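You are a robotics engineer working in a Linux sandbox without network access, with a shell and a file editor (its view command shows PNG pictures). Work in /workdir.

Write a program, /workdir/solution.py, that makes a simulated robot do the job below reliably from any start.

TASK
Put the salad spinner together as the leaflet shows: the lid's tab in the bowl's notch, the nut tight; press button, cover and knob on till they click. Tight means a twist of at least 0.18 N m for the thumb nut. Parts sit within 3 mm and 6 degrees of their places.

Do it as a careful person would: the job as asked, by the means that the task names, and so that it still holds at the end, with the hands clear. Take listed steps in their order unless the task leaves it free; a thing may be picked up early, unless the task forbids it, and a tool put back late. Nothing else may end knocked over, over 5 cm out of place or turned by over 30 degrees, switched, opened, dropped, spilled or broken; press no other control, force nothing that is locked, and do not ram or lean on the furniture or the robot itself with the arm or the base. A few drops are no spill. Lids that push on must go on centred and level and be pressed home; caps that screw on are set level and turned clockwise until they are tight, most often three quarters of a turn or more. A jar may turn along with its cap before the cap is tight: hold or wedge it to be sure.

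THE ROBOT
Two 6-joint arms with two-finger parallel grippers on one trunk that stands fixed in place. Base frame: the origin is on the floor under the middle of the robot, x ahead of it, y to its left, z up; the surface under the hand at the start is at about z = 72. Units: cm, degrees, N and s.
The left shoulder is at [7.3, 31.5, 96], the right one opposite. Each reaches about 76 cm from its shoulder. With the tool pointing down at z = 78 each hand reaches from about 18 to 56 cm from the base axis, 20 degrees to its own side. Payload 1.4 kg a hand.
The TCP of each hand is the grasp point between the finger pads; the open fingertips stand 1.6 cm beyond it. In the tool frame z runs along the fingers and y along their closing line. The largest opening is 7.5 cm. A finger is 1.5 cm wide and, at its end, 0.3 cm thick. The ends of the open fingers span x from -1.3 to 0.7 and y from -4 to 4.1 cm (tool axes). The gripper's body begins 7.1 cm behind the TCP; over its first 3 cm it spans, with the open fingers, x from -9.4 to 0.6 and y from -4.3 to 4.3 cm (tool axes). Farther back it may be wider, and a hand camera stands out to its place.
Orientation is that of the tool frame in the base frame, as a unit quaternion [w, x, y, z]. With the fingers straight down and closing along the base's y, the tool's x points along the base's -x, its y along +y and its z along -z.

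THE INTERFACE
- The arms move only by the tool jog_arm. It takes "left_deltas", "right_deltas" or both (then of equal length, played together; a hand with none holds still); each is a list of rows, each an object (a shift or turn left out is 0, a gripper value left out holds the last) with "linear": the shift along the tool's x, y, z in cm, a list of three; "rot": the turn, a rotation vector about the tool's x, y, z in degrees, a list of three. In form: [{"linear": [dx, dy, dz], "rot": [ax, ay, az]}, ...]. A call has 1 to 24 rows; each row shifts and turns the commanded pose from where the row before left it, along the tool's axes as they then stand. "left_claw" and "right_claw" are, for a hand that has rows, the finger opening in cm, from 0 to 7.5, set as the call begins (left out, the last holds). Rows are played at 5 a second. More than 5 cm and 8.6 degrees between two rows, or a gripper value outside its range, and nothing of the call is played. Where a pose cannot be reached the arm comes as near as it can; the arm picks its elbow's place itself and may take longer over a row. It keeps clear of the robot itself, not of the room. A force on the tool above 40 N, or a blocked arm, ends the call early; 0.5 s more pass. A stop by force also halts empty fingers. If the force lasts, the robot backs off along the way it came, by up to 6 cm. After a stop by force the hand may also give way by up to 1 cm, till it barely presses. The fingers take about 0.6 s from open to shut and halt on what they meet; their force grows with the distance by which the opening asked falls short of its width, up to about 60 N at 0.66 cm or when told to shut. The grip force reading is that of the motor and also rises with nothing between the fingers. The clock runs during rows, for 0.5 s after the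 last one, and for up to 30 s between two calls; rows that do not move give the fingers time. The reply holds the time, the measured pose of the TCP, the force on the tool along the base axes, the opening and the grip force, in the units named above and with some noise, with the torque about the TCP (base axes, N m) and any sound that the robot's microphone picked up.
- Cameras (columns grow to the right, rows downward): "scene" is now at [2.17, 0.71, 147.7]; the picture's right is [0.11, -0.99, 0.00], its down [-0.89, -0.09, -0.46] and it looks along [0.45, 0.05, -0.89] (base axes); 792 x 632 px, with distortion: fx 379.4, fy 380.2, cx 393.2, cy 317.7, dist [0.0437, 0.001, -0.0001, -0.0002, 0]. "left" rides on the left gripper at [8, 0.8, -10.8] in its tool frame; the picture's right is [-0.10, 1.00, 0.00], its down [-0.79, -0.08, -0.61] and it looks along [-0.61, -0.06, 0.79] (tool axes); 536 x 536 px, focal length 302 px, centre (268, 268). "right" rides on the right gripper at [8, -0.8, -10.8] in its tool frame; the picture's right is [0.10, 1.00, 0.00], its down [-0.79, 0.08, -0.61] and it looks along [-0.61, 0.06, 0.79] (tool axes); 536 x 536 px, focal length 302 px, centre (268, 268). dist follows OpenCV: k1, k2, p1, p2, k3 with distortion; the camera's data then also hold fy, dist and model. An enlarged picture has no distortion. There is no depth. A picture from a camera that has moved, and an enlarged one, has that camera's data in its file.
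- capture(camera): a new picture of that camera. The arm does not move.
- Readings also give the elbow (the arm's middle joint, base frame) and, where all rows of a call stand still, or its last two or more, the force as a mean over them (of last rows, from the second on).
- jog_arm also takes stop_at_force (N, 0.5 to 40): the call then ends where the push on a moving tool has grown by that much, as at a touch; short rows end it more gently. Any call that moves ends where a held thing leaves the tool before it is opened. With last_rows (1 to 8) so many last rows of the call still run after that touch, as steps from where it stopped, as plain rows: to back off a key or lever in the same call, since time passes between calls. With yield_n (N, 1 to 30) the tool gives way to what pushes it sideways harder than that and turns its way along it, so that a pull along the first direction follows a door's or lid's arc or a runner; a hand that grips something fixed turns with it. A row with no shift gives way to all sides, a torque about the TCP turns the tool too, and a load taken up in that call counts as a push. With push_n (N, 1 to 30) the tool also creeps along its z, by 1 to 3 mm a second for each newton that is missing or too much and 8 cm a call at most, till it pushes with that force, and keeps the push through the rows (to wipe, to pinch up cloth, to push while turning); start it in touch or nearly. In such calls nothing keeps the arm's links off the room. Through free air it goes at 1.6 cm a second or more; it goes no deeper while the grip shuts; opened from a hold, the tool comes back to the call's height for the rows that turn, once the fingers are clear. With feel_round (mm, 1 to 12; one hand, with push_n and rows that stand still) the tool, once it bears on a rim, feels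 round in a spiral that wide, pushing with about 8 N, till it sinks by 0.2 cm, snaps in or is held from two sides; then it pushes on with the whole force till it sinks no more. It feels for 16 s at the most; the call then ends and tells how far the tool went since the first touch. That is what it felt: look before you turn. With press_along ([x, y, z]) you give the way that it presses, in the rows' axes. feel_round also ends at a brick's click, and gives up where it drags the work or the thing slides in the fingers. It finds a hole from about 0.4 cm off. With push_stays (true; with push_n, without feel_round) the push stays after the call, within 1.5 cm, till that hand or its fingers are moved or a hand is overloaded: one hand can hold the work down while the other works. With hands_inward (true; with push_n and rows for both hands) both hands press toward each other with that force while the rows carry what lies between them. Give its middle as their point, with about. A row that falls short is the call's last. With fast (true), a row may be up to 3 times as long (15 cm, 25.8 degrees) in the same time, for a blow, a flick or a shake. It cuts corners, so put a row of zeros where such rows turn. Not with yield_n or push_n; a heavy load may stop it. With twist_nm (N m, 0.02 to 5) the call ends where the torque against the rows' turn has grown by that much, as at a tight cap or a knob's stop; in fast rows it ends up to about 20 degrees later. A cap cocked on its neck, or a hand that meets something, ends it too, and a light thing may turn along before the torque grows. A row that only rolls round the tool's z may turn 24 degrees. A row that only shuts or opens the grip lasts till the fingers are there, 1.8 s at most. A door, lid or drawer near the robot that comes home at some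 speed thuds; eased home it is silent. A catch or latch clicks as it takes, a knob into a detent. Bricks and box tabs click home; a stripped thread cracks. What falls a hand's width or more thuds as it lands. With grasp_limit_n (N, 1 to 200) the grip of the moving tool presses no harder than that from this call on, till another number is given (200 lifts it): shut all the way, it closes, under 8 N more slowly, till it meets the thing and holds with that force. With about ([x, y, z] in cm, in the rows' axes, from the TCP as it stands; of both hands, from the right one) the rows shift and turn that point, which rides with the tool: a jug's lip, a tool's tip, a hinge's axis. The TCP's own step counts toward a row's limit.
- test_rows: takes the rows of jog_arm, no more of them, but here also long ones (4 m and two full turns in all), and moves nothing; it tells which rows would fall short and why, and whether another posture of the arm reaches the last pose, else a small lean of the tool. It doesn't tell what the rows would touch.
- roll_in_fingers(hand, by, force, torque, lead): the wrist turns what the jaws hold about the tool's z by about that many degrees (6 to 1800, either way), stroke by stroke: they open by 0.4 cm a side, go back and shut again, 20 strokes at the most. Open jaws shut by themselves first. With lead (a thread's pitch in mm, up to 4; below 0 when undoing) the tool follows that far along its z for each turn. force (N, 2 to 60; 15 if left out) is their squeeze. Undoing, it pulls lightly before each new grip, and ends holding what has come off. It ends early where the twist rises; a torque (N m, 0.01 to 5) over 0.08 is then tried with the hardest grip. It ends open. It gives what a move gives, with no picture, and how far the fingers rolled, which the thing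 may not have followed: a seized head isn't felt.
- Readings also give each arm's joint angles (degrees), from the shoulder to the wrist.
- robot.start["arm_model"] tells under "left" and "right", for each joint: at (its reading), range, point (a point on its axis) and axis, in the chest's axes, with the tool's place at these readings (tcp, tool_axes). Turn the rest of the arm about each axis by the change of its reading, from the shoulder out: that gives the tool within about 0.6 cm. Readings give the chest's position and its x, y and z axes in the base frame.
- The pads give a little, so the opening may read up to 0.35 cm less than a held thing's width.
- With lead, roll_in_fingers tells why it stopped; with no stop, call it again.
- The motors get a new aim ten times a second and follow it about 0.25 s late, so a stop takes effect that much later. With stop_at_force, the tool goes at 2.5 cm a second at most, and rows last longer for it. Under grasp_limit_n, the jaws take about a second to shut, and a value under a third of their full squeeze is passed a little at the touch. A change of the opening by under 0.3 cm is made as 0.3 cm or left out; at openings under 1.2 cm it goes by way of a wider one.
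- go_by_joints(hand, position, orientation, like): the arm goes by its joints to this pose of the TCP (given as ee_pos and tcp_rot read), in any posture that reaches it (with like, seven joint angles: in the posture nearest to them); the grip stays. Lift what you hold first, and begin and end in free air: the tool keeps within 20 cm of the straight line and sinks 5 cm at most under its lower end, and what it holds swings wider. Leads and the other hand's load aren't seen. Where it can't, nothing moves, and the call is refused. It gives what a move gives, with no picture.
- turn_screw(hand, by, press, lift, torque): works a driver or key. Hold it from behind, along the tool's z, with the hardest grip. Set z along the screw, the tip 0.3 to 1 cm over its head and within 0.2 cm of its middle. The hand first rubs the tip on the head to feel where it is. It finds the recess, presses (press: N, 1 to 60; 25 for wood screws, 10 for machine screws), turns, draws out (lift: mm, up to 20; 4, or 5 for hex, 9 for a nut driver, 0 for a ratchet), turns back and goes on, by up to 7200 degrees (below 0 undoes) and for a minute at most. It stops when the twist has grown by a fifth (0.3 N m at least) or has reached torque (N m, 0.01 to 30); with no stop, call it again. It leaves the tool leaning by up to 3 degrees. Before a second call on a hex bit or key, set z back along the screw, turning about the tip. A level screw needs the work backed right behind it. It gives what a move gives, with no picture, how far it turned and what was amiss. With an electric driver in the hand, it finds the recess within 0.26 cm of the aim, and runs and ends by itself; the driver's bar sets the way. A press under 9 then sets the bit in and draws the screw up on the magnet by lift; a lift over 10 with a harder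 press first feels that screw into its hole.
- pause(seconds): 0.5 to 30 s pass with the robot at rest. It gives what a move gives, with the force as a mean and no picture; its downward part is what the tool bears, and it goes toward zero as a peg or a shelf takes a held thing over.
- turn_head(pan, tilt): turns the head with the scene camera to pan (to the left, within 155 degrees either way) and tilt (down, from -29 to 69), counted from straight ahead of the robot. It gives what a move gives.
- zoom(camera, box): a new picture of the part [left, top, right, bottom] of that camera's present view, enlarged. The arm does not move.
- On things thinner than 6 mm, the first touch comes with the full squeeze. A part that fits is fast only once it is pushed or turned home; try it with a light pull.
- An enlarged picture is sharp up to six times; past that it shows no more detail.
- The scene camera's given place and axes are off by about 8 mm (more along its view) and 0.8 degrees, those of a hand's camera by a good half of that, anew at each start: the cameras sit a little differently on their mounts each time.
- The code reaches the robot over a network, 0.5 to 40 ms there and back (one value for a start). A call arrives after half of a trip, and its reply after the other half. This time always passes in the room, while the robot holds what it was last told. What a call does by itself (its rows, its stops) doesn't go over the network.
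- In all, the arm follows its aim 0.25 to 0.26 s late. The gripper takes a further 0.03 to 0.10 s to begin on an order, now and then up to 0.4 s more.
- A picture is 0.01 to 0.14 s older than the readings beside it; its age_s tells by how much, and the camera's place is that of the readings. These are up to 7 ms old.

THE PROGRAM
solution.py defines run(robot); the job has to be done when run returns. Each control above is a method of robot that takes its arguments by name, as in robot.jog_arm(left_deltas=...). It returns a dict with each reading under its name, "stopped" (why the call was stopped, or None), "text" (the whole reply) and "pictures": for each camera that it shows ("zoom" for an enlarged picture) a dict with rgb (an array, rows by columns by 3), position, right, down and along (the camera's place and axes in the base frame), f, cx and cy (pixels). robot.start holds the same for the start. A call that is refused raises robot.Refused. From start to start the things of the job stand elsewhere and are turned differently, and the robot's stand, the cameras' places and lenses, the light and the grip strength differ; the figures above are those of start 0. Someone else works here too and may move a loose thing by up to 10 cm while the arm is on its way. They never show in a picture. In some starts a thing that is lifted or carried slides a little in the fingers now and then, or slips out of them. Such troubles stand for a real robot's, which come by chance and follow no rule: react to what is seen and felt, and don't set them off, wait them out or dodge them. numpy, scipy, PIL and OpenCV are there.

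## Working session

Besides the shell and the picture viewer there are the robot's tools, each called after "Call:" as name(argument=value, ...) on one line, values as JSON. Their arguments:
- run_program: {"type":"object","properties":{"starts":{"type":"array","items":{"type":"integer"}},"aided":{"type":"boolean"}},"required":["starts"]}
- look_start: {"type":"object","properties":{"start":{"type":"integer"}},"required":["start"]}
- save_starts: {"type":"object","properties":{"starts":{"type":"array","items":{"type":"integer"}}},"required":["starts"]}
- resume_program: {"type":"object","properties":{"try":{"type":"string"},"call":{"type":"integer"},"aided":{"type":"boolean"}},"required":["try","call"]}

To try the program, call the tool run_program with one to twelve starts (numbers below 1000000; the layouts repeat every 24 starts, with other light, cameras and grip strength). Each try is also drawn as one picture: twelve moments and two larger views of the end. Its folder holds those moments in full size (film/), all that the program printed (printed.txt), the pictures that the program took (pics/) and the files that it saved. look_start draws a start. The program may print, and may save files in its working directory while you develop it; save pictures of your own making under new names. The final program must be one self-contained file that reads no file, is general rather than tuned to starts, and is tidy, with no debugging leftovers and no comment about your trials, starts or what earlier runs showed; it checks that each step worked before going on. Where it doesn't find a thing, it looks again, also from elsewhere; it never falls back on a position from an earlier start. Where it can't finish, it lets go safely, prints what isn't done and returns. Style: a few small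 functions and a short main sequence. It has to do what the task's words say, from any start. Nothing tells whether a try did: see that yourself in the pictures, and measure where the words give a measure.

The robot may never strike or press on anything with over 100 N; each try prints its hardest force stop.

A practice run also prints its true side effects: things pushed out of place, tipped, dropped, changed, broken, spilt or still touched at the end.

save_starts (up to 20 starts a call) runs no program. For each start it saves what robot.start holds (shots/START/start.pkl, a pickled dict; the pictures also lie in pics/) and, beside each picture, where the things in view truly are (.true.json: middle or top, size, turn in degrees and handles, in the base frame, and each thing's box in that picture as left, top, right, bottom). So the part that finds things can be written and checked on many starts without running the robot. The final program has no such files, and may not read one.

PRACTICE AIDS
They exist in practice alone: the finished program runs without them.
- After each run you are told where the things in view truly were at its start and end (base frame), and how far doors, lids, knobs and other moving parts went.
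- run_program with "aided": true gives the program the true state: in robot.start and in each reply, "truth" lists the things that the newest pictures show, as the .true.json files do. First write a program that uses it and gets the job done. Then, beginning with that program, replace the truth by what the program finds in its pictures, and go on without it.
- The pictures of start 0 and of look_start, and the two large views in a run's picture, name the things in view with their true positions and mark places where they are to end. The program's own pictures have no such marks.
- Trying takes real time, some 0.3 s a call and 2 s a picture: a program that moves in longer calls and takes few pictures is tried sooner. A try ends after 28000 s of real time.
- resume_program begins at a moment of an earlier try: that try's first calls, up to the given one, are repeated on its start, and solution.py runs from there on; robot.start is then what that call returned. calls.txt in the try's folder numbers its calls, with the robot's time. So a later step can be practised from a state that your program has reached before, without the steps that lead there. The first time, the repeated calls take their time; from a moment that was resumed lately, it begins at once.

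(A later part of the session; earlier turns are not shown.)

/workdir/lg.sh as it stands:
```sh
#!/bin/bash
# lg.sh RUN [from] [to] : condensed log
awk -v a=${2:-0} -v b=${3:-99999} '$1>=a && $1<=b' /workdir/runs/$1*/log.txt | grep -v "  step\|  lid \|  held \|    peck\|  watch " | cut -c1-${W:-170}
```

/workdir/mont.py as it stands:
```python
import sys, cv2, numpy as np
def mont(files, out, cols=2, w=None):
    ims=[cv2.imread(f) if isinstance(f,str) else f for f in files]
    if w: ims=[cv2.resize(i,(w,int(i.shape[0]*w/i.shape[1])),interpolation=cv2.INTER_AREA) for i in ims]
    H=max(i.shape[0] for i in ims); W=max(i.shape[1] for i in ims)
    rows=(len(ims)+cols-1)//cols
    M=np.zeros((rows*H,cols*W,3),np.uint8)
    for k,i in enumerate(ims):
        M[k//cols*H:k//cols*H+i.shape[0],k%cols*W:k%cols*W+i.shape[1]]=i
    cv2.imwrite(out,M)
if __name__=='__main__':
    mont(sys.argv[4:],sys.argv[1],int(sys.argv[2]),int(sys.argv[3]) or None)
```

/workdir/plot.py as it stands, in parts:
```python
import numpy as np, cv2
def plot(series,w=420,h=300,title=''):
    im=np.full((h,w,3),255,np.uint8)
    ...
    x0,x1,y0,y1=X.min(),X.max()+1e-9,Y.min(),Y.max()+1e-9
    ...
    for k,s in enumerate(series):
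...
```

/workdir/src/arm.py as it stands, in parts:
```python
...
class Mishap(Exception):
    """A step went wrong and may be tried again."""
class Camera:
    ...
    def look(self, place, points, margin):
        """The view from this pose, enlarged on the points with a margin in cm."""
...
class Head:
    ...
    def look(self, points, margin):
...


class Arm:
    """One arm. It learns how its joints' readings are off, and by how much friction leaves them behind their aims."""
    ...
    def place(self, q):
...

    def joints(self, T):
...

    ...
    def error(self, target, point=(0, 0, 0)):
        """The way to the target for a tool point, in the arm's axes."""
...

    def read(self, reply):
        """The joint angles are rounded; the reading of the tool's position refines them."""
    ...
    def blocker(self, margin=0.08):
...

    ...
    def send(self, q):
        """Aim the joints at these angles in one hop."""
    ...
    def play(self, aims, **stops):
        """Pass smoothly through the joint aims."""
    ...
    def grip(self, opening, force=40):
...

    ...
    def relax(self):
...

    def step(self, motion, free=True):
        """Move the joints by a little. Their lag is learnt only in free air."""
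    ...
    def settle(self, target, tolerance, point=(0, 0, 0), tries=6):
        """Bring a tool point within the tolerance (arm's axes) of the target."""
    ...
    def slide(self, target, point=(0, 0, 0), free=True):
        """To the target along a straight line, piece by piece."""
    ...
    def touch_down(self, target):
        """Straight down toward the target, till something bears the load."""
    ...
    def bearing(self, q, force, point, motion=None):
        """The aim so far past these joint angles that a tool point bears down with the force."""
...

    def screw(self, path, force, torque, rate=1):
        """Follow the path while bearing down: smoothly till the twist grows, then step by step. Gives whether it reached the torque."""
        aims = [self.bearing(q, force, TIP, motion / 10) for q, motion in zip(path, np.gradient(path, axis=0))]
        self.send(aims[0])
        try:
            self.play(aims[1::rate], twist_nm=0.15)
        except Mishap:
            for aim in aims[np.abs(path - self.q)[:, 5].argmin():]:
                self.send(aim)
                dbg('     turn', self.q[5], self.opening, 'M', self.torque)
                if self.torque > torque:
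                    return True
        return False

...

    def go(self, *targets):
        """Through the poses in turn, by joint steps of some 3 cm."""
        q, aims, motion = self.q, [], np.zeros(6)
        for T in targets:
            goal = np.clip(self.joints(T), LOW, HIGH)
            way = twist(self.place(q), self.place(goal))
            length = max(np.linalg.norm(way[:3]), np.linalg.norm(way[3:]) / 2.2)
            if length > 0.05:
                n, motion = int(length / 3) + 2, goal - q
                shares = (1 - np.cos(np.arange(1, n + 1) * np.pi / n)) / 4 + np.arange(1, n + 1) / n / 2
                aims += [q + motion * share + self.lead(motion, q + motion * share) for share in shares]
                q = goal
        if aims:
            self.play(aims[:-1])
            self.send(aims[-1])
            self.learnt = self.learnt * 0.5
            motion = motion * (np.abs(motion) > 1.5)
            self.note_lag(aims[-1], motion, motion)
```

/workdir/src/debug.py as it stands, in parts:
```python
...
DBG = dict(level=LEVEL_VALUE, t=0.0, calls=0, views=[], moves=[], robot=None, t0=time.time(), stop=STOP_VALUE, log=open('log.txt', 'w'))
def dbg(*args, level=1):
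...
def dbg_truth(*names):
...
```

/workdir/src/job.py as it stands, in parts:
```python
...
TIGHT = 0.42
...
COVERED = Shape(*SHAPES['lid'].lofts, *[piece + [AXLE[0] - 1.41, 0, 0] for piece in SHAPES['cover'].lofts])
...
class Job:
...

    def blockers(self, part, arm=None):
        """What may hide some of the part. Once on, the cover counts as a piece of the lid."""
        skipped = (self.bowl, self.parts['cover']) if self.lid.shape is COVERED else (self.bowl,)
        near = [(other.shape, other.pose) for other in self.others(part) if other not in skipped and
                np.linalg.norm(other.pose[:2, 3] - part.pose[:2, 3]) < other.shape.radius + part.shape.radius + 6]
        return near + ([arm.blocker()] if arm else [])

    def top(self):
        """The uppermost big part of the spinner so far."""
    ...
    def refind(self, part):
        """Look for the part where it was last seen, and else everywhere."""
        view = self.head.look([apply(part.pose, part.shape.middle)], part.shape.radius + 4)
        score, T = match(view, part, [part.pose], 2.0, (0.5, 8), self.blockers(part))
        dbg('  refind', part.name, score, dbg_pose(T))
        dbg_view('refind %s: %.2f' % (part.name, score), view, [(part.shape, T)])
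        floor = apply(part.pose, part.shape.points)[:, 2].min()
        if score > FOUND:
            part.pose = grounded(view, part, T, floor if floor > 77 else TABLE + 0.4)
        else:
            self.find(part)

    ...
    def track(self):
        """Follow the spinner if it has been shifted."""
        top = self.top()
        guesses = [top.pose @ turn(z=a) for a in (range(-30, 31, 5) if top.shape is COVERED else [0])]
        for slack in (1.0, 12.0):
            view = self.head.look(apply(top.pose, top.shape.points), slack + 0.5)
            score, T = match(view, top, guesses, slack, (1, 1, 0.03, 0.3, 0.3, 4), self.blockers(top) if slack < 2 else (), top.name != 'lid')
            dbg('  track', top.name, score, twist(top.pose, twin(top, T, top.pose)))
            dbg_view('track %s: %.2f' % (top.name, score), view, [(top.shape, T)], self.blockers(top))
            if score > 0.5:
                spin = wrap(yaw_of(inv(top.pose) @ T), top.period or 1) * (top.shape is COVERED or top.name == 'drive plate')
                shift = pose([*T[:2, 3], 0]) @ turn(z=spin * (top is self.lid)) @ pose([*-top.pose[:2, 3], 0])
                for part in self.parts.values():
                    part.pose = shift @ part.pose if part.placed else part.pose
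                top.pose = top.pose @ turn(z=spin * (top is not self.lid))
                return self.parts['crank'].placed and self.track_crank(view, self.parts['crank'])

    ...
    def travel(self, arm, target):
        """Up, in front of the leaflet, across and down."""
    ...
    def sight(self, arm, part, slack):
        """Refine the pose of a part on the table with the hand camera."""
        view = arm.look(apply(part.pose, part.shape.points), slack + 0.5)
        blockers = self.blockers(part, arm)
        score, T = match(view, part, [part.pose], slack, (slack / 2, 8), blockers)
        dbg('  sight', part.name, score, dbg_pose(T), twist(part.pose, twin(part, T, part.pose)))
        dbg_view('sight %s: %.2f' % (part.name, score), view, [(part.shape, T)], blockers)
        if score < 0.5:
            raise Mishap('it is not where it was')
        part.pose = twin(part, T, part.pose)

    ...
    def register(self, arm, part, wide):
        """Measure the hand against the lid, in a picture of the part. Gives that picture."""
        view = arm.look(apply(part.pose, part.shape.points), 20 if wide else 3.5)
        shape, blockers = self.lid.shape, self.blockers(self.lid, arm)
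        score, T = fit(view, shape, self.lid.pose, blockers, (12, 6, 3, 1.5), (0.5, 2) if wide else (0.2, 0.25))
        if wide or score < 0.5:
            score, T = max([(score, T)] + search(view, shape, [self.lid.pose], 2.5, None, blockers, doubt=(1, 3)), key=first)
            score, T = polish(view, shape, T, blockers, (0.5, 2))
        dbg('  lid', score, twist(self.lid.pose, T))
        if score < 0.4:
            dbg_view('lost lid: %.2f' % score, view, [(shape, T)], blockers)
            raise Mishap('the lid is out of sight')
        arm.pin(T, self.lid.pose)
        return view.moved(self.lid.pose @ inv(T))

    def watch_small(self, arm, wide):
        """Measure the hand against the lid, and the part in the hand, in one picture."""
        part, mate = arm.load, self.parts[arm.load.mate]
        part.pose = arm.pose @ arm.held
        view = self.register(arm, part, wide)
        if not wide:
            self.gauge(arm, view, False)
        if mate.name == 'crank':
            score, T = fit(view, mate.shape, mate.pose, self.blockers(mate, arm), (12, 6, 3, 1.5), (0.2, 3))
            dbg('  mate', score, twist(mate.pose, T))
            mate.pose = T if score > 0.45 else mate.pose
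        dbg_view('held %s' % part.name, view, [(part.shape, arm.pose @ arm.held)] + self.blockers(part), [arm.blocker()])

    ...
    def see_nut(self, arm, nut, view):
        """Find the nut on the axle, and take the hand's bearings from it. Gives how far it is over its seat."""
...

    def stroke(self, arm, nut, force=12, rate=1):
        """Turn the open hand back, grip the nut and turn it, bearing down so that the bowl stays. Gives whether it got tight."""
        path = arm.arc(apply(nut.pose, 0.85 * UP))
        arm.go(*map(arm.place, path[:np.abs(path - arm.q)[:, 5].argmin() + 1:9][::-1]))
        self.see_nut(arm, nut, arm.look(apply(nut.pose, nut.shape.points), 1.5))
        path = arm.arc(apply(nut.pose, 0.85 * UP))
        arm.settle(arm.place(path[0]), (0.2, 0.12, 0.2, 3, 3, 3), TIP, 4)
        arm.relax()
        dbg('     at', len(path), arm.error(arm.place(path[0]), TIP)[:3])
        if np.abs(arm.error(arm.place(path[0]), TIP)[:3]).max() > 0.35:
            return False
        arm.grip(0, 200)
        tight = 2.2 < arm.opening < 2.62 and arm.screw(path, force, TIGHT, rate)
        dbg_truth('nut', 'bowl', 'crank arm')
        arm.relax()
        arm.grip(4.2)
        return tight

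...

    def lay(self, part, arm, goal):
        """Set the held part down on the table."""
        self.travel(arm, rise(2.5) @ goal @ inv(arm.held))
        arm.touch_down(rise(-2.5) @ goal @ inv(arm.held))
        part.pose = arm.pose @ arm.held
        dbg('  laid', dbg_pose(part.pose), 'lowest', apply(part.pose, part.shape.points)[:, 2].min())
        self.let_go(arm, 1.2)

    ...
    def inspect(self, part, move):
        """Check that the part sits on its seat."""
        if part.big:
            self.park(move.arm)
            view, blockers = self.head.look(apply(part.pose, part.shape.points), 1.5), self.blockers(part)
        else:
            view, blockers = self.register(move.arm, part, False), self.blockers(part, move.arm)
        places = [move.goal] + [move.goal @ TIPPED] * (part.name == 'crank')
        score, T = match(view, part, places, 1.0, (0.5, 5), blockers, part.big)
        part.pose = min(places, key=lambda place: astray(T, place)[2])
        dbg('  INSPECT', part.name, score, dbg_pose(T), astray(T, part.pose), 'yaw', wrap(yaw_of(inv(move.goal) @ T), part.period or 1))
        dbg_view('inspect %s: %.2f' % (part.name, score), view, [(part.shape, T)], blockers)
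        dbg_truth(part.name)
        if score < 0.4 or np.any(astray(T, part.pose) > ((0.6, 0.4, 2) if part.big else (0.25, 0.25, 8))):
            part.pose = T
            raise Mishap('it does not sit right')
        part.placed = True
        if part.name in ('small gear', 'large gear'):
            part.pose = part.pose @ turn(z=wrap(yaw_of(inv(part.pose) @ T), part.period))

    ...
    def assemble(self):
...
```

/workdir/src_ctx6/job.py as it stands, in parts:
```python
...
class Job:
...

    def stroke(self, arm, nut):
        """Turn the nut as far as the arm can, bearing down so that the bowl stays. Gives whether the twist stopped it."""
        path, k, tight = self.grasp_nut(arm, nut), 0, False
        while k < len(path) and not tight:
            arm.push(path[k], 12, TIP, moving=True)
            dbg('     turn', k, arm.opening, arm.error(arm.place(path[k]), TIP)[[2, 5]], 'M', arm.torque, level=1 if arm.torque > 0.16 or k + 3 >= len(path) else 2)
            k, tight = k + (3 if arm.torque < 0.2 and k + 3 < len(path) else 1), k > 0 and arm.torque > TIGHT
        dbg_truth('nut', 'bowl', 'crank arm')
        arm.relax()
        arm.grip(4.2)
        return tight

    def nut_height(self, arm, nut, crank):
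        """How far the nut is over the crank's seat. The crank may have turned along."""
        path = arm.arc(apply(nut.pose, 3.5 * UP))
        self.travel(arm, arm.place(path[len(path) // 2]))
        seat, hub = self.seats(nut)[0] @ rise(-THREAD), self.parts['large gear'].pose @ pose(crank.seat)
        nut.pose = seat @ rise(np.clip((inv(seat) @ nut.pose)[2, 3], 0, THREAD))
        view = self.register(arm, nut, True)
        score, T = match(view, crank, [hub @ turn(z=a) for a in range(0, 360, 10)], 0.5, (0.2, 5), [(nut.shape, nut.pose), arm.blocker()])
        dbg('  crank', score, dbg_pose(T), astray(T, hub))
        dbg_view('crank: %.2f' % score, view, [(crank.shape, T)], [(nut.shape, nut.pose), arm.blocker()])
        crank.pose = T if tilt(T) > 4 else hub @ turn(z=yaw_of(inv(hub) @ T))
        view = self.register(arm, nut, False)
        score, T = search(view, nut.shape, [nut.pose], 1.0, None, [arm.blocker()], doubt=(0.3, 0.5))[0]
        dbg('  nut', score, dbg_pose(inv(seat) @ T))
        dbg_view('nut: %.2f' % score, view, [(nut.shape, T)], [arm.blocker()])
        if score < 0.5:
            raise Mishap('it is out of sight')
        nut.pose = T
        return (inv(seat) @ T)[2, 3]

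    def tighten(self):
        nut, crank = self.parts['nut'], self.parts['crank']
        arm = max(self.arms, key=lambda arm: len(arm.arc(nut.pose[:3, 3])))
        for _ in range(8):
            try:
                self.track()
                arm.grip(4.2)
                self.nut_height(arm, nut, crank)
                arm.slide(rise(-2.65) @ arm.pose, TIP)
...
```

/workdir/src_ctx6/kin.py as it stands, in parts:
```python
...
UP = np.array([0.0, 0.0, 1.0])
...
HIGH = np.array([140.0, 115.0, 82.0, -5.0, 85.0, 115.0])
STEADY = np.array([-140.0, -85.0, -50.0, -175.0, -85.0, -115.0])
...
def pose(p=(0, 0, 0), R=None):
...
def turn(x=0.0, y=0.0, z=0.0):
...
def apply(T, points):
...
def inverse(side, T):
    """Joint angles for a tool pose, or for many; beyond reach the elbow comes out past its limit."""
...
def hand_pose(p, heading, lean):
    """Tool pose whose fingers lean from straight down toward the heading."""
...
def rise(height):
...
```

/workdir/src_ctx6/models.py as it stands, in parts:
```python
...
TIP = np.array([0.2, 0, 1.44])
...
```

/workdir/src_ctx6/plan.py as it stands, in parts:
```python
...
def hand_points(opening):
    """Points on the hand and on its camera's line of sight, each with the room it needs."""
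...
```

View /workdir/runs/045_start2/film/09_1099s.png

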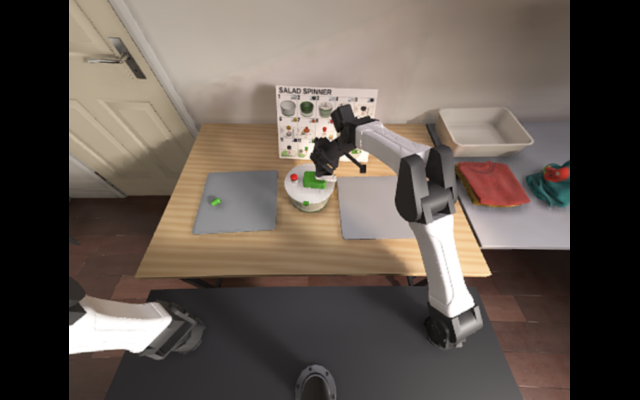

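```bash
cd /workdir && cat > an31.py <<'EOF'
from dev import *
from scipy.spatial.distance import cdist
def cloud(op):
    P=hand_points(op)[:,:3]; P=P[P[:,2]>-7.2][::3]
    g=np.mgrid[-9.4:0.7:1,-4.3:4.4:1.075,-7.1:-20:-1.5].reshape(3,-1).T
    g=g[(g[:,2]>-10.5)|(np.hypot(g[:,0]+4.4,g[:,1])<4.4)]
    cam=np.mgrid[6.5:10:1.5,-2.3:2.4:1.5,-9.5:-13:-1.5].reshape(3,-1).T
    return np.r_[P,g,cam]
for y in (8,3,-2,-7,-12):
    c=np.array([55,y-3.456,87.3])
    for (dx,dy) in ((-3.2,7.2),):
      for lean in (45,55,60):
        for hd in (-70,-80,-90):
            H=hand_pose((55+dx,y+dy,82.3),hd,lean)@pose(-TIP); q=inverse('left',H)
            ok=((q>STEADY+10)&(q<HIGH-10)).all()
            A=apply(H,cloud(0))
            d=[cdist(A,apply(hand_pose(c,h,45)@pose(-TIP),cloud(4.2))).min() for h in (85,45,10,0,-10,-20,-30)]
            print(y,(dx,dy),lean,hd,ok,q.round(0),np.round(d,1))
EOF
python an31.py
```

```text
8 (-3.2, 7.2) 45 -70 True [ -8.  37.   6. -68. -39. -53.] [8.7 6.9 4.8 4.2 2.8 1.6 1.2]
8 (-3.2, 7.2) 45 -80 True [ -7.  41.  -3. -54. -43. -67.] [9.3 7.1 5.3 4.7 3.5 2.4 1.6]
8 (-3.2, 7.2) 45 -90 True [ -7.  47. -15. -39. -45. -81.] [9.5 7.2 5.8 4.9 4.2 3.  2. ]
8 (-3.2, 7.2) 55 -70 True [ -5.  36.  13. -80. -48. -51.] [10.4  9.1  7.   6.3  4.9  3.9  3.4]
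8 (-3.2, 7.2) 55 -80 True [ -4.  41.   2. -62. -53. -67.] [10.5  9.3  7.6  6.9  5.7  4.6  3.8]
8 (-3.2, 7.2) 55 -90 True [ -3.  49. -13. -41. -55. -84.] [10.5  9.2  8.   7.2  6.4  5.2  4.2]
8 (-3.2, 7.2) 60 -70 True [ -3.  36.  17. -87. -53. -49.] [10.6  9.6  8.1  7.3  6.   5.   4.5]
8 (-3.2, 7.2) 60 -80 True [ -2.  42.   4. -66. -58. -67.] [10.7  9.6  8.7  8.   6.8  5.7  4.9]
8 (-3.2, 7.2) 60 -90 True [ -2.  50. -13. -41. -60. -86.] [10.7  9.6  9.1  8.3  7.5  6.3  5.3]
3 (-3.2, 7.2) 45 -70 True [-14.  38.   5. -72. -36. -46.] [8.7 6.9 4.8 4.2 2.8 1.6 1.2]
3 (-3.2, 7.2) 45 -80 True [-13.  42.  -4. -60. -41. -59.] [9.3 7.1 5.3 4.7 3.5 2.4 1.6]
3 (-3.2, 7.2) 45 -90 True [-13.  48. -15. -45. -44. -72.] [9.5 7.2 5.8 4.9 4.2 3.  2. ]
3 (-3.2, 7.2) 55 -70 True [-11.  36.  13. -86. -44. -43.] [10.4  9.1  7.   6.3  4.9  3.9  3.4]
3 (-3.2, 7.2) 55 -80 True [-10.  41.   3. -70. -50. -57.] [10.5  9.3  7.6  6.9  5.7  4.6  3.8]
3 (-3.2, 7.2) 55 -90 True [ -9.  48. -11. -50. -54. -74.] [10.5  9.2  8.   7.2  6.4  5.2  4.2]
3 (-3.2, 7.2) 60 -70 True [-10.  37.  17. -95. -49. -41.] [10.6  9.6  8.1  7.3  6.   5.   4.5]
3 (-3.2, 7.2) 60 -80 True [ -9.  41.   6. -77. -55. -56.] [10.7  9.6  8.7  8.   6.8  5.7  4.9]
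3 (-3.2, 7.2) 60 -90 True [ -8.  49.  -9. -53. -59. -74.] [10.7  9.6  9.1  8.3  7.5  6.3  5.3]
-2 (-3.2, 7.2) 45 -70 True [-20.  40.   1. -74. -33. -40.] [8.7 6.9 4.8 4.2 2.8 1.6 1.2]
-2 (-3.2, 7.2) 45 -80 True [-19.  44.  -7. -63. -38. -52.] [9.3 7.1 5.3 4.7 3.5 2.4 1.6]
-2 (-3.2, 7.2) 45 -90 True [-18.  49. -18. -49. -42. -65.] [9.5 7.2 5.8 4.9 4.2 3.  2. ]
-2 (-3.2, 7.2) 55 -70 True [-18.  38.  11. -91. -40. -36.] [10.4  9.1  7.   6.3  4.9  3.9  3.4]
-2 (-3.2, 7.2) 55 -80 True [-16.  42.   2. -77. -47. -49.] [10.5  9.3  7.6  6.9  5.7  4.6  3.8]
-2 (-3.2, 7.2) 55 -90 True [-15.  49. -11. -58. -52. -64.] [10.5  9.2  8.   7.2  6.4  5.2  4.2]
-2 (-3.2, 7.2) 60 -70 True [ -17.   38.   15. -100.  -44.  -34.] [10.6  9.6  8.1  7.3  6.   5.   4.5]
-2 (-3.2, 7.2) 60 -80 True [-15.  42.   6. -84. -52. -47.] [10.7  9.6  8.7  8.   6.8  5.7  4.9]
-2 (-3.2, 7.2) 60 -90 True [-14.  49.  -8. -63. -57. -63.] [10.7  9.6  9.1  8.3  7.5  6.3  5.3]
-7 (-3.2, 7.2) 45 -70 True [-26.  44.  -5. -75. -29. -34.] [8.7 6.9 4.8 4.2 2.8 1.6 1.2]
-7 (-3.2, 7.2) 45 -80 True [-25.  47. -13. -65. -35. -45.] [9.3 7.1 5.3 4.7 3.5 2.4 1.6]
-7 (-3.2, 7.2) 45 -90 True [-24.  53. -23. -51. -40. -58.] [9.5 7.2 5.8 4.9 4.2 3.  2. ]
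-7 (-3.2, 7.2) 55 -70 True [-24.  41.   7. -93. -36. -31.] [10.4  9.1  7.   6.3  4.9  3.9  3.4]
-7 (-3.2, 7.2) 55 -80 True [-22.  45.  -2. -80. -44. -42.] [10.5  9.3  7.6  6.9  5.7  4.6  3.8]
-7 (-3.2, 7.2) 55 -90 True [-21.  51. -14. -64. -50. -56.] [10.5  9.2  8.   7.2  6.4  5.2  4.2]
-7 (-3.2, 7.2) 60 -70 True [ -23.   41.   11. -102.  -40.  -28.] [10.6  9.6  8.1  7.3  6.   5.   4.5]
-7 (-3.2, 7.2) 60 -80 True [-21.  45.   2. -89. -48. -40.] [10.7  9.6  8.7  8.   6.8  5.7  4.9]
-7 (-3.2, 7.2) 60 -90 True [-20.  50. -10. -70. -55. -54.] [10.7  9.6  9.1  8.3  7.5  6.3  5.3]
-12 (-3.2, 7.2) 45 -70 True [-31.  49. -13. -73. -26. -30.] [8.7 6.9 4.8 4.2 2.8 1.6 1.2]
-12 (-3.2, 7.2) 45 -80 True [-30.  52. -21. -64. -33. -40.] [9.3 7.1 5.3 4.7 3.5 2.4 1.6]
-12 (-3.2, 7.2) 45 -90 True [-29.  58. -33. -51. -38. -52.] [9.5 7.2 5.8 4.9 4.2 3.  2. ]
-12 (-3.2, 7.2) 55 -70 True [-29.  45.  -0. -92. -32. -26.] [10.4  9.1  7.   6.3  4.9  3.9  3.4]
-12 (-3.2, 7.2) 55 -80 True [-28.  49.  -8. -82. -40. -37.] [10.5  9.3  7.6  6.9  5.7  4.6  3.8]
-12 (-3.2, 7.2) 55 -90 True [-26.  54. -20. -66. -47. -49.] [10.5  9.2  8.   7.2  6.4  5.2  4.2]
-12 (-3.2, 7.2) 60 -70 True [ -28.   45.    5. -102.  -35.  -24.] [10.6  9.6  8.1  7.3  6.   5.   4.5]
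-12 (-3.2, 7.2) 60 -80 True [-26.  48.  -3. -91. -44. -34.] [10.7  9.6  8.7  8.   6.8  5.7  4.9]
-12 (-3.2, 7.2) 60 -90 True [-25.  54. -15. -74. -52. -47.] [10.7  9.6  9.1  8.3  7.5  6.3  5.3]
```

```bash
cd /workdir && tail -42 runs/045_start2/log.txt | cut -c1-200; python - <<'EOF'
import pickle,numpy as np
np.set_printoptions(precision=2,suppress=True,linewidth=200)
m=pickle.load(open('/workdir/runs/045_start2/moves.pkl','rb'))
for r in m:
    if 1128<=r['call']<=1175: print(r['call'],r['q'],r['ft_force'],r['moment'],r['grip_width'])
EOF
```

```text
1176 1425   track lid 0.18 [  5.2   -0.51  -2.86   0.     0.01 -24.99]
1177 1425   track lid 0.45 [  1.1   -4.94   0.42   0.06  -0.19 -32.62]
1181 1435   lid 0.20 [ 0.24 -1.8   3.24 -0.87  0.35 -0.67]
1181 1435   MISHAP nut the lid is out of sight
1184 1442   track lid 0.11 [-0.97 -1.25  2.3   0.01  0.01 -0.86]
1185 1442   track lid 0.44 [  0.95  -4.93   0.61   0.03  -0.1  -31.18]
1189 1452   lid 0.21 [ 0.08 -0.25  2.84  0.03  0.66  0.02]
1189 1452   MISHAP nut the lid is out of sight
1192 1460   track lid 0.12 [ -0.19  -0.74   2.49   0.01  -0.04 -30.46]
1193 1460   track lid 0.43 [  0.95  -4.94   0.61   0.03  -0.11 -31.33]
1197 1469   lid 0.20 [ 0.38 -0.06  2.7  -0.05  0.28  2.51]
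1197 1469   MISHAP nut the lid is out of sight
1200 1476   track lid 0.15 [ -1.84  -1.05   4.39   0.26  -0.   -14.92]
1201 1476   track lid 0.43 [  0.95  -4.93   0.61   0.03  -0.11 -31.22]
1205 1486   lid 0.22 [0.42 0.12 2.72 1.12 0.15 3.82]
1205 1486   MISHAP nut the lid is out of sight
1208 1493   track lid 0.15 [ -0.17  -1.03   2.49  -0.     0.02 -13.91]
1209 1493   track lid 0.44 [  1.1   -4.94   0.42   0.06  -0.19 -31.97]
1213 1502   lid 0.19 [ 1.77 -1.86  2.17  0.23 -2.02  0.06]
1213 1502   MISHAP nut the lid is out of sight
1216 1510   track lid 0.13 [  1.33  -0.69   0.58   0.17  -0.61 -30.19]
1217 1510   track lid 0.44 [  0.95  -4.93   0.61   0.1   -0.35 -31.36]
1221 1520   lid 0.17 [ 1.56 -2.07  1.47 -1.29  2.36 -0.02]
1221 1520   MISHAP nut the lid is out of sight
1224 1526   track lid 0.12 [  1.49  -0.63   0.75   0.01  -0.01 -15.4 ]
1225 1526   track lid 0.45 [  1.1   -4.94   0.42   0.05  -0.19 -33.3 ]
1229 1536   lid 0.20 [ 1.18 -1.61  2.57  0.02  0.55 -0.55]
1229 1536   MISHAP nut the lid is out of sight
1231 1543 Traceback (most recent call last):
  File "solution.py", line 1728, in run
    (experiment if 'experiment' in globals() else Job.assemble)(job)
    ~~~~~~~~~~~~~~~~~~~~~~~~~~~~~~~~~~~~~~~~~~~~~~~~~~~~~~~~~~~^^^^^
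  File "solution.py", line 1617, in experiment
    job.assemble()
    ~~~~~~~~~~~~^^
  File "solution.py", line 1585, in assemble
    self.persist(self.tighten, part)
    ~~~~~~~~~~~~^^^^^^^^^^^^^^^^^^^^
  File "solution.py", line 1575, in persist
    raise Failure('no way was found to %s the %s' % (step.__name__, part.name))
<run_path>.Failure: no way was found to tighten the nut

1128 [ 30.11  32.26   4.67 -83.81  -5.9  -10.2 ] [-0.1, -0.5, 7.6] [-0.14, -0.17, 0.15] 2.39
1129 [ 38.01  54.39 -38.75 -33.35 -41.69 -71.11] [-4.2, -3.6, 10.4] [-0.13, -0.02, 0.08] 2.39
1130 [ 37.98  54.1  -38.91 -33.21 -42.2  -71.1 ] [-0.7, 0.4, 1.1] [-0.09, -0.03, -0.04] 2.38
1131 [ 37.98  54.08 -38.92 -33.21 -42.21 -71.1 ] [0.8, 0.8, 0.7] [-0.02, -0.06, -0.03] 4.18
1132 [ 19.68  45.16 -21.08 -52.31  38.38  47.5 ] [-5.8, -1.4, 0.0] [-0.01, -0.06, -0.06] 4.18
1133 [ 18.88  52.58 -35.12 -38.41  42.    59.1 ] [-6.1, -0.2, -0.2] [0.0, -0.01, -0.03] 4.18
1134 [ 18.63  55.11 -40.07 -32.57  43.48  63.8 ] [-6.3, -0.2, -0.6] [-0.05, -0.02, -0.05] 4.18
1136 [ 18.72  54.52 -40.48 -31.19  43.6   65.  ] [7.7, 1.5, 0.2] [-0.01, 0.05, -0.02] 4.18
1137 [ 18.73  54.7  -40.2  -31.7   43.21  64.9 ] [-4.0, -0.8, 0.6] [0.07, 0.03, 0.05] 4.18
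1138 [ 18.77  55.08 -40.44 -31.73  43.19  64.91] [4.6, 0.9, 0.3] [-0.06, 0.07, 0.01] 4.18
1139 [ 18.67  55.01 -40.2  -31.8   43.19  65.  ] [0.6, 0.3, -0.3] [0.01, 0.07, 0.01] 2.39
1140 [ 18.71  54.93 -39.69 -32.3   42.6   64.5 ] [6.0, 2.6, 7.4] [0.01, 0.17, 0.07] 2.39
1141 [ 29.54  31.93   6.08 -85.42  -3.99  -7.8 ] [0.1, 0.2, 6.9] [-0.13, -0.24, 0.08] 2.39
1142 [ 37.96  55.47 -40.3  -31.58 -41.72 -72.49] [-3.7, -3.4, 8.9] [-0.02, 0.01, 0.02] 2.39
1143 [ 37.89  55.26 -40.59 -31.36 -42.21 -72.59] [-0.1, 1.6, 3.3] [0.01, 0.01, -0.04] 2.39
1144 [ 37.83  55.22 -40.56 -31.36 -42.19 -72.59] [0.5, -0.5, 0.4] [-0.03, -0.02, -0.07] 4.2
1145 [ 20.8   40.09 -11.82 -63.41  31.6   35.1 ] [-4.4, -0.5, 0.0] [-0.02, -0.03, -0.03] 4.2
1146 [ 18.81  52.13 -34.73 -38.3   42.11  59.9 ] [-6.5, -1.1, -0.6] [-0.08, -0.02, -0.08] 4.2
1147 [ 18.56  54.82 -39.72 -32.63  43.58  64.31] [-5.7, -1.2, -0.6] [-0.01, -0.03, -0.05] 4.2
1149 [ 18.61  54.67 -40.13 -31.02  43.11  64.8 ] [3.0, 0.7, -0.8] [0.03, 0.01, 0.06] 4.2
1150 [ 18.67  54.66 -40.   -31.68  42.5   64.7 ] [-0.2, -0.9, -2.4] [0.03, 0.01, 0.03] 4.2
1151 [ 18.66  54.79 -39.69 -32.29  42.49  64.6 ] [4.7, 0.5, 1.0] [-0.01, 0.06, 0.0] 4.2
1152 [ 18.66  54.75 -39.42 -32.55  42.58  64.61] [2.1, 0.0, 0.8] [-0.04, 0.09, 0.02] 2.43
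1153 [ 18.56  54.77 -39.13 -32.82  42.09  64.3 ] [5.6, 1.3, 7.7] [-0.09, 0.12, 0.12] 2.43
1154 [ 29.31  32.22   5.32 -83.79  -5.1   -9.5 ] [-0.4, -1.1, 6.8] [-0.03, -0.12, 0.23] 2.43
1155 [ 37.57  54.56 -38.52 -32.4  -41.21 -71.9 ] [-3.9, -2.8, 9.5] [-0.05, 0.07, 0.23] 2.43
1156 [ 37.47  54.53 -39.21 -31.82 -41.6  -72.  ] [1.3, 2.5, 2.5] [0.17, -0.07, 0.05] 2.43
1157 [ 37.48  54.46 -39.15 -31.83 -41.81 -72.01] [0.5, 0.1, 0.3] [-0.04, -0.01, -0.02] 4.24
1158 [ 19.55  42.98 -17.41 -56.4   37.42  44.5 ] [-5.6, -1.9, -0.3] [0.03, -0.09, -0.06] 4.24
1159 [ 18.59  52.39 -35.21 -37.3   42.7   60.6 ] [-6.3, -1.1, -0.9] [-0.05, -0.03, -0.04] 4.24
1160 [ 18.47  54.62 -39.78 -33.18  43.39  64.  ] [-7.4, -1.3, -1.3] [-0.06, -0.07, -0.07] 4.24
1162 [ 18.54  54.18 -40.01 -31.    42.31  65.5 ] [3.5, 1.2, -0.6] [0.01, 0.01, -0.01] 4.24
1163 [ 18.54  54.32 -39.91 -30.92  41.58  64.91] [1.3, 0.2, 0.8] [-0.02, 0.03, 0.03] 4.24
1164 [ 18.56  54.21 -39.89 -31.09  41.49  64.9 ] [-3.3, -0.6, -0.8] [0.02, -0.05, 0.0] 4.24
1165 [ 18.58  54.23 -39.97 -30.98  41.59  64.9 ] [3.5, 1.0, 1.3] [-0.02, 0.07, 0.06] 2.45
1166 [ 18.31  53.83 -38.69 -32.01  41.5   65.  ] [5.2, 1.4, 8.5] [0.01, 0.27, 0.13] 2.45
1167 [ 18.33  50.63 -32.48 -37.39  42.    63.6 ] [-6.6, -1.1, 0.3] [0.06, -0.02, -0.02] 2.45
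1168 [ 18.32  51.42 -33.87 -36.08  41.2   63.8 ] [-4.8, -0.1, 3.2] [0.12, -0.1, 0.01] 2.45
1169 [ 18.31  51.49 -34.   -36.1   41.21  63.7 ] [3.4, 1.1, 7.8] [0.02, 0.0, 0.16] 2.45
1170 [ 18.33  50.53 -32.07 -37.99  41.21  62.9 ] [5.3, 1.6, 8.7] [0.02, 0.16, 0.59] 2.45
1171 [ 18.41  50.07 -31.52 -38.5   41.61  62.8 ] [-0.1, -1.2, 1.0] [-0.02, 0.09, 0.17] 2.45
1172 [ 18.46  50.06 -31.52 -38.5   41.69  62.9 ] [-0.3, -0.6, -0.4] [0.05, -0.03, 0.03] 4.16
1173 [-46.3    2.68  -2.08 -10.76   2.1    3.6 ] [2.6, -1.6, 2.6] [-0.01, -0.08, 0.07] 4.16
1174 [-48.21   1.2   -0.89 -10.29   0.89   1.6 ] [1.3, -2.3, 2.2] [0.02, -0.05, 0.01] 4.16
1175 [-50.06   0.2   -0.06  -9.57   0.02   0.09] [1.9, -1.4, 3.1] [-0.02, -0.05, 0.04] 4.16
```

```bash
cd /workdir && cp -r src src_ctx7 && python - <<'EOF'
import re
p='/workdir/src/job.py'; s=open(p).read()
def rep(a,b,n=1):
    global s
    assert s.count(a)==n,(a,s.count(a))
    s=s.replace(a,b)
rep('''    def blockers(self, part, arm=None):''','''    def blockers(self, part):''')
rep('''        return near + ([arm.blocker()] if arm else [])''','''        return near + [arm.blocker() for arm in self.arms if not arm.parked]''')
s=s.replace('self.blockers(part, arm)','self.blockers(part)').replace('self.blockers(self.lid, arm)','self.blockers(self.lid)').replace('self.blockers(mate, arm)','self.blockers(mate)').replace('self.blockers(part, move.arm)','self.blockers(part)')
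rep('''[(part.shape, arm.pose @ arm.held)] + self.blockers(part), [arm.blocker()])''','''[(part.shape, arm.pose @ arm.held)] + self.blockers(part)[:-1], [arm.blocker()])''')
rep('''        guesses = [top.pose @ turn(z=a) for a in (range(-30, 31, 5) if top.shape is COVERED else [0])]
        for slack in (1.0, 12.0):
''','''        for slack, sweep in ((1.0, 20), (12.0, 90)):
            guesses = [top.pose @ turn(z=a) for a in (range(-sweep, sweep + 1, 5) if top.shape is COVERED else [0])]
''')
a=s.index("    def stroke(self"); b=s.index("    def lay(self")
s=s[:a]+'''    def stroke(self, arm, nut):
        """Turn the open hand back, grip the nut and turn it. Gives whether it got tight."""
        path = arm.arc(apply(nut.pose, 0.85 * UP))
        arm.go(*map(arm.place, path[:np.abs(path - arm.q)[:, 5].argmin() + 1:9][::-1]))
        self.see_nut(arm, nut, arm.look(apply(nut.pose, nut.shape.points), 1.5))
        path = arm.arc(apply(nut.pose, 0.85 * UP))
        arm.settle(arm.place(path[0]), (0.2, 0.12, 0.2, 3, 3, 3), TIP, 4)
        arm.relax()
        dbg('     at', len(path), arm.error(arm.place(path[0]), TIP)[:3], 'shim', apply(arm.shim, nut.pose[:3, 3]) - nut.pose[:3, 3])
        if np.abs(arm.error(arm.place(path[0]), TIP)[:3]).max() > 0.35:
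            return False
        arm.grip(0, 200)
        tight = 2.2 < arm.opening < 2.62 and arm.screw(path, TIGHT)
        dbg_truth('nut', 'bowl', 'crank arm')
        arm.relax()
        arm.grip(4.2)
        return tight

    def hold_down(self, arm):
        """Bear on the lid with the shut fingers, clear of the button, so that the bowl stays where it is."""
        spot = self.lid.pose @ hand_pose((-7.2, -3.2, 0), 10, 55) @ pose(-TIP)
        arm.grip(0)
        self.travel(arm, rise(6) @ spot)
        self.register(arm, self.lid, True)
        arm.slide(rise(1.2) @ spot, TIP)
        arm.touch_down(rise(-1.5) @ spot)
        rest = arm.q
        dbg('  touched', arm.error(spot, TIP))
        for force in (5, 10, 15):
            arm.send(arm.bearing(rest, force, TIP))
            dbg('  hold', force, DBG['moves'][-1]['ft_force'], arm.error(spot, TIP))

    def tighten(self, nut):
        """Turn the nut till the twist stops it; at the next call, see that it is down. Gives whether it is."""
        helper, arm = self.arms
        if not nut.tight:
            self.hold_down(helper)
        path = arm.arc(apply(nut.pose, 3.5 * UP))
        arm.grip(4.2)
        self.travel(arm, arm.place(path[len(path) // 2]))
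        self.register(arm, nut, True)
        height = self.see_nut(arm, nut, self.register(arm, nut, False))
        if nut.tight:
            nut.tight = height < 0.15
            return nut.tight
        arm.slide(rise(-2.65) @ arm.pose, TIP)
        nut.tight = any(self.stroke(arm, nut) for _ in range(40))
        return False

'''+s[b:]
open(p,'w').write(s)

p='/workdir/src/arm.py'; s=open(p).read()
a=s.index("    def screw(self"); b=s.index("    def go(self")
s=s[:a]+'''    def screw(self, path, torque):
        """Follow the path, bearing down lightly: smoothly till the twist grows, then step by step. Gives whether it reached the torque."""
        aims = [self.bearing(q, 6, TIP, motion / 10) for q, motion in zip(path, np.gradient(path, axis=0))]
        self.send(aims[0])
        try:
            self.play(aims[1:], twist_nm=0.15)
        except Mishap:
            for aim in aims[np.abs(path - self.q)[:, 5].argmin():]:
                self.send(aim)
                dbg('     turn', self.q[5], self.opening, 'M', self.torque)
                if self.torque > torque:
                    break
        return self.torque > torque

    def arc(self, centre):
        """The joint angles that take the leaning hand clockwise about its fingertips, in small even steps, on its own side."""
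        path = self.joints(np.array([hand_pose(centre, heading, 45) @ pose(-TIP) for heading in np.arange(90, -12, -0.5)]))
        path = path[((path > STEADY + 10) & (path < HIGH - 10)).all(1)]
        if len(path) < 40:
            raise Mishap('it is out of reach')
        length = np.cumsum(np.abs(np.diff(path, axis=0, prepend=path[:1]) / [4, 4, 2.4, 4, 4, 4]).max(1))
        return path[np.unique(length.astype(int), return_index=True)[1]]

'''+s[b:]
open(p,'w').write(s)
EOF
grep -n "blockers(" src/job.py | grep -v "blockers(part)\|blockers(top)\|blockers(crank)"
cat > src/exp_t.py <<'EOF'
def experiment(job):
    job.lid.shape = COVERED
    for a in job.arms:
        a.parked = True
    old = Arm.screw
    def screw(self, path, torque):
        r = old(self, path, torque)
        L = DBG['robot'].last
        dbg('     end M', self.torque, 'left', L['left_ft_force'], L['left_ee_pos'])
        return r
    Arm.screw = screw
    job.assemble()
EOF
python build.py resume=044_start2/nut exp=exp_t
```

```text
49:    def blockers(self, part):
289:        shape, blockers = self.lid.shape, self.blockers(self.lid)
309:            score, T = fit(view, mate.shape, mate.pose, self.blockers(mate), (12, 6, 3, 1.5), (0.2, 3))
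resume try 044_start2 call 881
```

Call:
resume_program(try="044_start2", call=881, aided=true)

```text
start 2: the program ran to its end; ended at 1837 s after 611 calls; force stops 0; side effects: none; picture: runs/046_start2/film.png
truly, at the start (base frame, cm): spinner basket middle [55.1, -19.3, 76.5], turned -89.0 degrees; drive plate middle [60.6, -42.5, 75.2], turned -135.0 degrees; spinner lid middle [58.3, 26.8, 76.0], turned -87.0 degrees; bearing bush middle [38.2, 30.0, 73.1], turned -29.0 degrees; small gear middle [38.5, 20.0, 73.3], turned -87.0 degrees; large gear middle [37.1, 45.7, 74.3], turned 8.0 degrees; crank arm middle [40.4, -25.5, 74.1], turned 146.0 degrees; brake button middle [43.8, 44.2, 74.0], turned -34.0 degrees; gear cover middle [35.9, 7.0, 73.6], turned 134.0 degrees; thumb nut middle [37.4, -43.0, 73.5], turned -26.0 degrees; crank knob middle [51.5, 39.9, 74.0], turned 47.0 degrees; spinner bowl middle [55.0, 3.0, 76.9], turned -90.0 degrees; right drying board middle [50.8, -29.4, 72.4], turned -89.0 degrees; left drying board middle [53.8, 31.5, 72.4], turned -87.0 degrees
truly, at the end (base frame, cm): spinner basket middle [53.9, -1.9, 76.6], turned -49.0 degrees; spinner lid middle [53.6, -1.9, 84.4], turned -76.0 degrees; crank arm middle [55.1, -7.8, 87.0], turned -79.0 degrees; brake button middle [52.4, 4.0, 83.5], turned -65.0 degrees; gear cover middle [54.3, -3.8, 83.8], turned -76.0 degrees; thumb nut middle [54.6, -5.2, 87.3], turned 0.0 degrees; crank knob middle [30.7, 28.6, 73.2], turned -106.0 degrees
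knob: the lid is out of sight; trying again
knob: the lid is out of sight; trying again
knob: the lid is out of sight; trying again
knob: the lid is out of sight; trying again
knob: the lid is out of sight; trying again
knob: the lid is out of sight; trying again
knob: the lid is out of sight; trying again
~~~^^
  File "solution.py", line 1600, in assemble
    self.persist(self.mount, part)
    ~~~~~~~~~~~~^^^^^^^^^^^^^^^^^^
  File "solution.py", line 1595, in persist
    raise Failure('no way was found to %s the %s' % (step.__name__, part.name))
<run_path>.Failure: no way was found to mount the knob

real time 1240 s, cpu 90 s, calls 1492
```

```bash
cd /workdir && W=220 ./lg.sh 046 0 1215 | grep -v "  nut \| at " | head -90
```

```text
 882    0   track lid 0.86 [-0.01  0.02 -0.    0.    0.04 -0.06]
 882    0   crank 0.77 (54.25 0.00 86.28 t14.3 y-89.0) [ 0.11  0.55 14.33]
 894  930   touched [-0.33  0.25 -0.41  1.98  0.3   2.36]
 895  931   hold 5 [1.3, 0.1, 7.5] [-0.13  0.32 -0.33  2.27  0.02  2.46]
 896  932   hold 10 [-0.2, -0.4, 12.4] [ 0.01  0.31 -0.18  2.27 -0.33  2.43]
 897  932   hold 15 [0.5, 0.3, 17.4] [ 0.18  0.34 -0.04  2.21 -0.76  2.46]
 918  961      end M 0.08 left [-1.4, 0.2, 18.4] [51.73, 11.04, 82.99]
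 918  961    TRUTH arm [54.6, -3.5, 86.8] t14 y-91.0 | nut [54.7, -0.6, 88.1] t0 y-84.0 | bowl [54.9, 2.9, 76.9] t0 y-91.0
 930  981      end M 0.05 left [-0.7, 0.2, 17.1] [51.73, 11.0, 82.99]
 930  981    TRUTH arm [54.5, -3.5, 86.8] t13 y-91.0 | nut [54.6, -0.6, 88.0] t0 y-180.0 | bowl [54.8, 2.9, 76.9] t0 y-92.0
 942 1001      end M 0.07 left [-0.6, 0.0, 17.3] [51.71, 10.96, 83.0]
 942 1001    TRUTH arm [54.5, -3.5, 86.8] t13 y-92.0 | nut [54.6, -0.6, 88.0] t0 y83.0 | bowl [54.8, 2.9, 76.9] t0 y-92.0
 953 1022      end M 0.06 left [-0.3, -0.5, 18.5] [51.69, 10.92, 83.02]
 953 1022    TRUTH arm [54.4, -3.5, 86.7] t12 y-92.0 | nut [54.6, -0.7, 88.0] t0 y-13.0 | bowl [54.8, 2.8, 76.9] t0 y-92.0
 965 1042      end M 0.14 left [1.0, 0.4, 19.0] [51.68, 10.9, 83.02]
 965 1042    TRUTH arm [54.5, -3.5, 86.7] t12 y-92.0 | nut [54.6, -0.7, 87.9] t0 y-114.0 | bowl [54.8, 2.8, 76.9] t0 y-92.0
 976 1061      end M 0.12 left [-0.8, -0.3, 17.6] [51.66, 10.87, 83.02]
 976 1061    TRUTH arm [54.4, -3.6, 86.7] t11 y-93.0 | nut [54.5, -0.7, 87.9] t0 y147.0 | bowl [54.7, 2.8, 76.9] t0 y-92.0
 987 1081      end M 0.05 left [0.0, 0.1, 18.1] [51.66, 10.86, 83.0]
 987 1081    TRUTH arm [54.3, -3.6, 86.7] t11 y-93.0 | nut [54.4, -0.7, 87.9] t0 y47.0 | bowl [54.7, 2.8, 76.9] t0 y-93.0
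 998 1100      end M 0.11 left [0.0, -0.9, 18.2] [51.65, 10.85, 83.0]
 998 1100    TRUTH arm [54.2, -3.6, 86.7] t10 y-93.0 | nut [54.4, -0.8, 87.8] t0 y-52.0 | bowl [54.7, 2.7, 76.9] t0 y-93.0
1009 1120      end M 0.10 left [-0.3, 0.1, 17.0] [51.64, 10.83, 83.0]
1009 1120    TRUTH arm [54.1, -3.6, 86.7] t10 y-93.0 | nut [54.4, -0.8, 87.8] t0 y-151.0 | bowl [54.6, 2.7, 76.9] t0 y-93.0
1021 1141      end M 0.07 left [-0.7, -0.4, 17.4] [51.63, 10.82, 83.0]
1021 1141    TRUTH arm [54.1, -3.6, 86.7] t9 y-94.0 | nut [54.4, -0.8, 87.7] t0 y108.0 | bowl [54.6, 2.7, 76.9] t0 y-93.0
1032 1161      end M 0.11 left [-0.5, 0.4, 17.9] [51.59, 10.84, 83.01]
1032 1161    TRUTH arm [54.0, -3.6, 86.7] t9 y-96.0 | nut [54.3, -0.8, 87.7] t0 y8.0 | bowl [54.6, 2.7, 76.9] t0 y-93.0
1043 1180      end M 0.12 left [0.5, 0.0, 17.8] [51.58, 10.84, 83.01]
1043 1180    TRUTH arm [54.0, -3.6, 86.8] t8 y-99.0 | nut [54.3, -0.9, 87.7] t0 y-90.0 | bowl [54.6, 2.6, 76.9] t0 y-93.0
1053 1200      end M 0.11 left [-0.1, -0.2, 17.8] [51.57, 10.83, 83.01]
1053 1200    TRUTH arm [53.9, -3.6, 86.8] t7 y-100.0 | nut [54.2, -0.9, 87.6] t0 y170.0 | bowl [54.5, 2.6, 76.9] t0 y-94.0
1063 1219      end M 0.10 left [0.1, -0.6, 18.1] [51.57, 10.84, 83.01]
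1063 1219    TRUTH arm [53.8, -3.6, 86.8] t7 y-101.0 | nut [54.2, -0.9, 87.6] t0 y67.0 | bowl [54.5, 2.6, 76.9] t0 y-94.0
1073 1238      end M 0.08 left [-0.2, -0.7, 16.9] [51.57, 10.84, 83.01]
1073 1238    TRUTH arm [53.7, -3.6, 86.8] t6 y-102.0 | nut [54.2, -0.9, 87.6] t0 y-33.0 | bowl [54.5, 2.6, 76.9] t0 y-94.0
1084 1258      end M 0.05 left [-0.4, 0.2, 18.0] [51.56, 10.83, 83.01]
1084 1258    TRUTH arm [53.7, -3.6, 86.9] t5 y-102.0 | nut [54.1, -1.0, 87.5] t0 y-133.0 | bowl [54.4, 2.5, 76.9] t0 y-94.0
1095 1277      end M 0.12 left [-0.9, -0.1, 17.5] [51.56, 10.83, 83.01]
1095 1277    TRUTH arm [53.6, -3.7, 86.9] t4 y-102.0 | nut [54.1, -1.0, 87.5] t0 y130.0 | bowl [54.4, 2.5, 76.9] t0 y-94.0
1106 1296      end M 0.09 left [0.6, -0.7, 17.5] [51.55, 10.83, 83.01]
1106 1296    TRUTH arm [53.5, -3.7, 86.9] t3 y-102.0 | nut [54.0, -1.0, 87.5] t0 y30.0 | bowl [54.4, 2.5, 76.9] t0 y-95.0
1116 1315      end M 0.08 left [-0.3, 0.4, 17.1] [51.55, 10.83, 83.01]
1116 1315    TRUTH arm [53.6, -3.7, 86.9] t2 y-101.0 | nut [54.0, -1.1, 87.4] t0 y-69.0 | bowl [54.3, 2.4, 76.9] t0 y-95.0
1126 1333      end M 0.06 left [0.6, -1.2, 17.7] [51.54, 10.79, 83.01]
1126 1333    TRUTH arm [53.6, -3.7, 87.0] t2 y-98.0 | nut [54.0, -1.1, 87.4] t0 y-168.0 | bowl [54.3, 2.4, 76.9] t0 y-95.0
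1136 1352      end M 0.02 left [0.6, 0.0, 17.7] [51.54, 10.78, 83.01]
1136 1352    TRUTH arm [53.7, -3.7, 87.0] t1 y-97.0 | nut [53.9, -1.1, 87.4] t0 y96.0 | bowl [54.3, 2.4, 76.9] t0 y-95.0
1146 1370      end M 0.16 left [-0.2, -0.5, 17.6] [51.53, 10.78, 83.01]
1146 1370    TRUTH arm [53.7, -3.7, 87.0] t0 y-95.0 | nut [53.9, -1.1, 87.3] t0 y-2.0 | bowl [54.3, 2.4, 76.9] t0 y-95.0
1155 1385    REPLY jog_arm ['stopped in row 8 (right hand): the torque grew by the amount asked; the commanded pose is now the measured one']
1156 1386      turn 39.40 2.49 M 0.11
1157 1387      turn 38.20 2.49 M 0.24
1158 1388      turn 35.10 2.49 M 0.36
1159 1388      turn 32.20 2.49 M 0.43
1159 1388      end M 0.43 left [-0.1, -0.1, 0.8] [51.75, 10.53, 83.46]
1159 1388    TRUTH arm [53.3, -3.8, 87.0] t0 y-100.0 | nut [53.7, -1.3, 87.3] t0 y-21.0 | bowl [54.2, 2.2, 76.9] t0 y-97.0
1171 1408   track lid 0.76 [-0.71 -0.8  -0.02  0.05 -0.12 -6.95]
1171 1408   crank 0.83 (53.24 -0.71 85.74 t0.3 y-99.1) [0.04 0.01 0.29]
1178 1425 == checkpoint tight real 945 cpu 24
1179 1425   track lid 0.85 [-0.02  0.    0.    0.    0.04 -0.07]
1179 1425   crank 0.86 (53.15 -0.71 85.85 t0.6 y-99.7) [0.04 0.12 0.59]
1180 1425   refind knob 0.92 (49.62 41.89 73.74 t85.6 y-46.5)
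1181 1425   plan knob left to (31.58 26.32 73.89 t85.0 y-30.0) cost 2.81 q [  4.36  65.58 -28.76 -34.43  11.23 -56.76] [-13.1   41.88  17.87 -47.63   1.3  -16.58] grip [-0.81  0.    1.62]
1185 1436   sight knob 0.90 (49.96 41.82 73.95 t86.2 y-50.8) [ 0.18 -0.21  0.47  0.54  0.25 -1.58]
1189 1440   sight knob 0.89 (50.00 41.68 73.94 t86.3 y-43.9) [ 0.04 -0.14 -0.01  0.1   0.05 -0.2 ]
1194 1444   sight knob 0.86 (50.04 41.84 73.96 t86.2 y-44.8) [ 0.05  0.15  0.02 -0.1  -0.03  0.44]
1197 1448   gripped 2.32 want 2.40 [-0.02  0.06 -0.01  1.29 -0.3  -0.05]
1200 1450 == checkpoint held knob real 964 cpu 30
1209 1461   laid (31.70 26.31 73.09 t85.3 y-29.9) lowest 72.00
```

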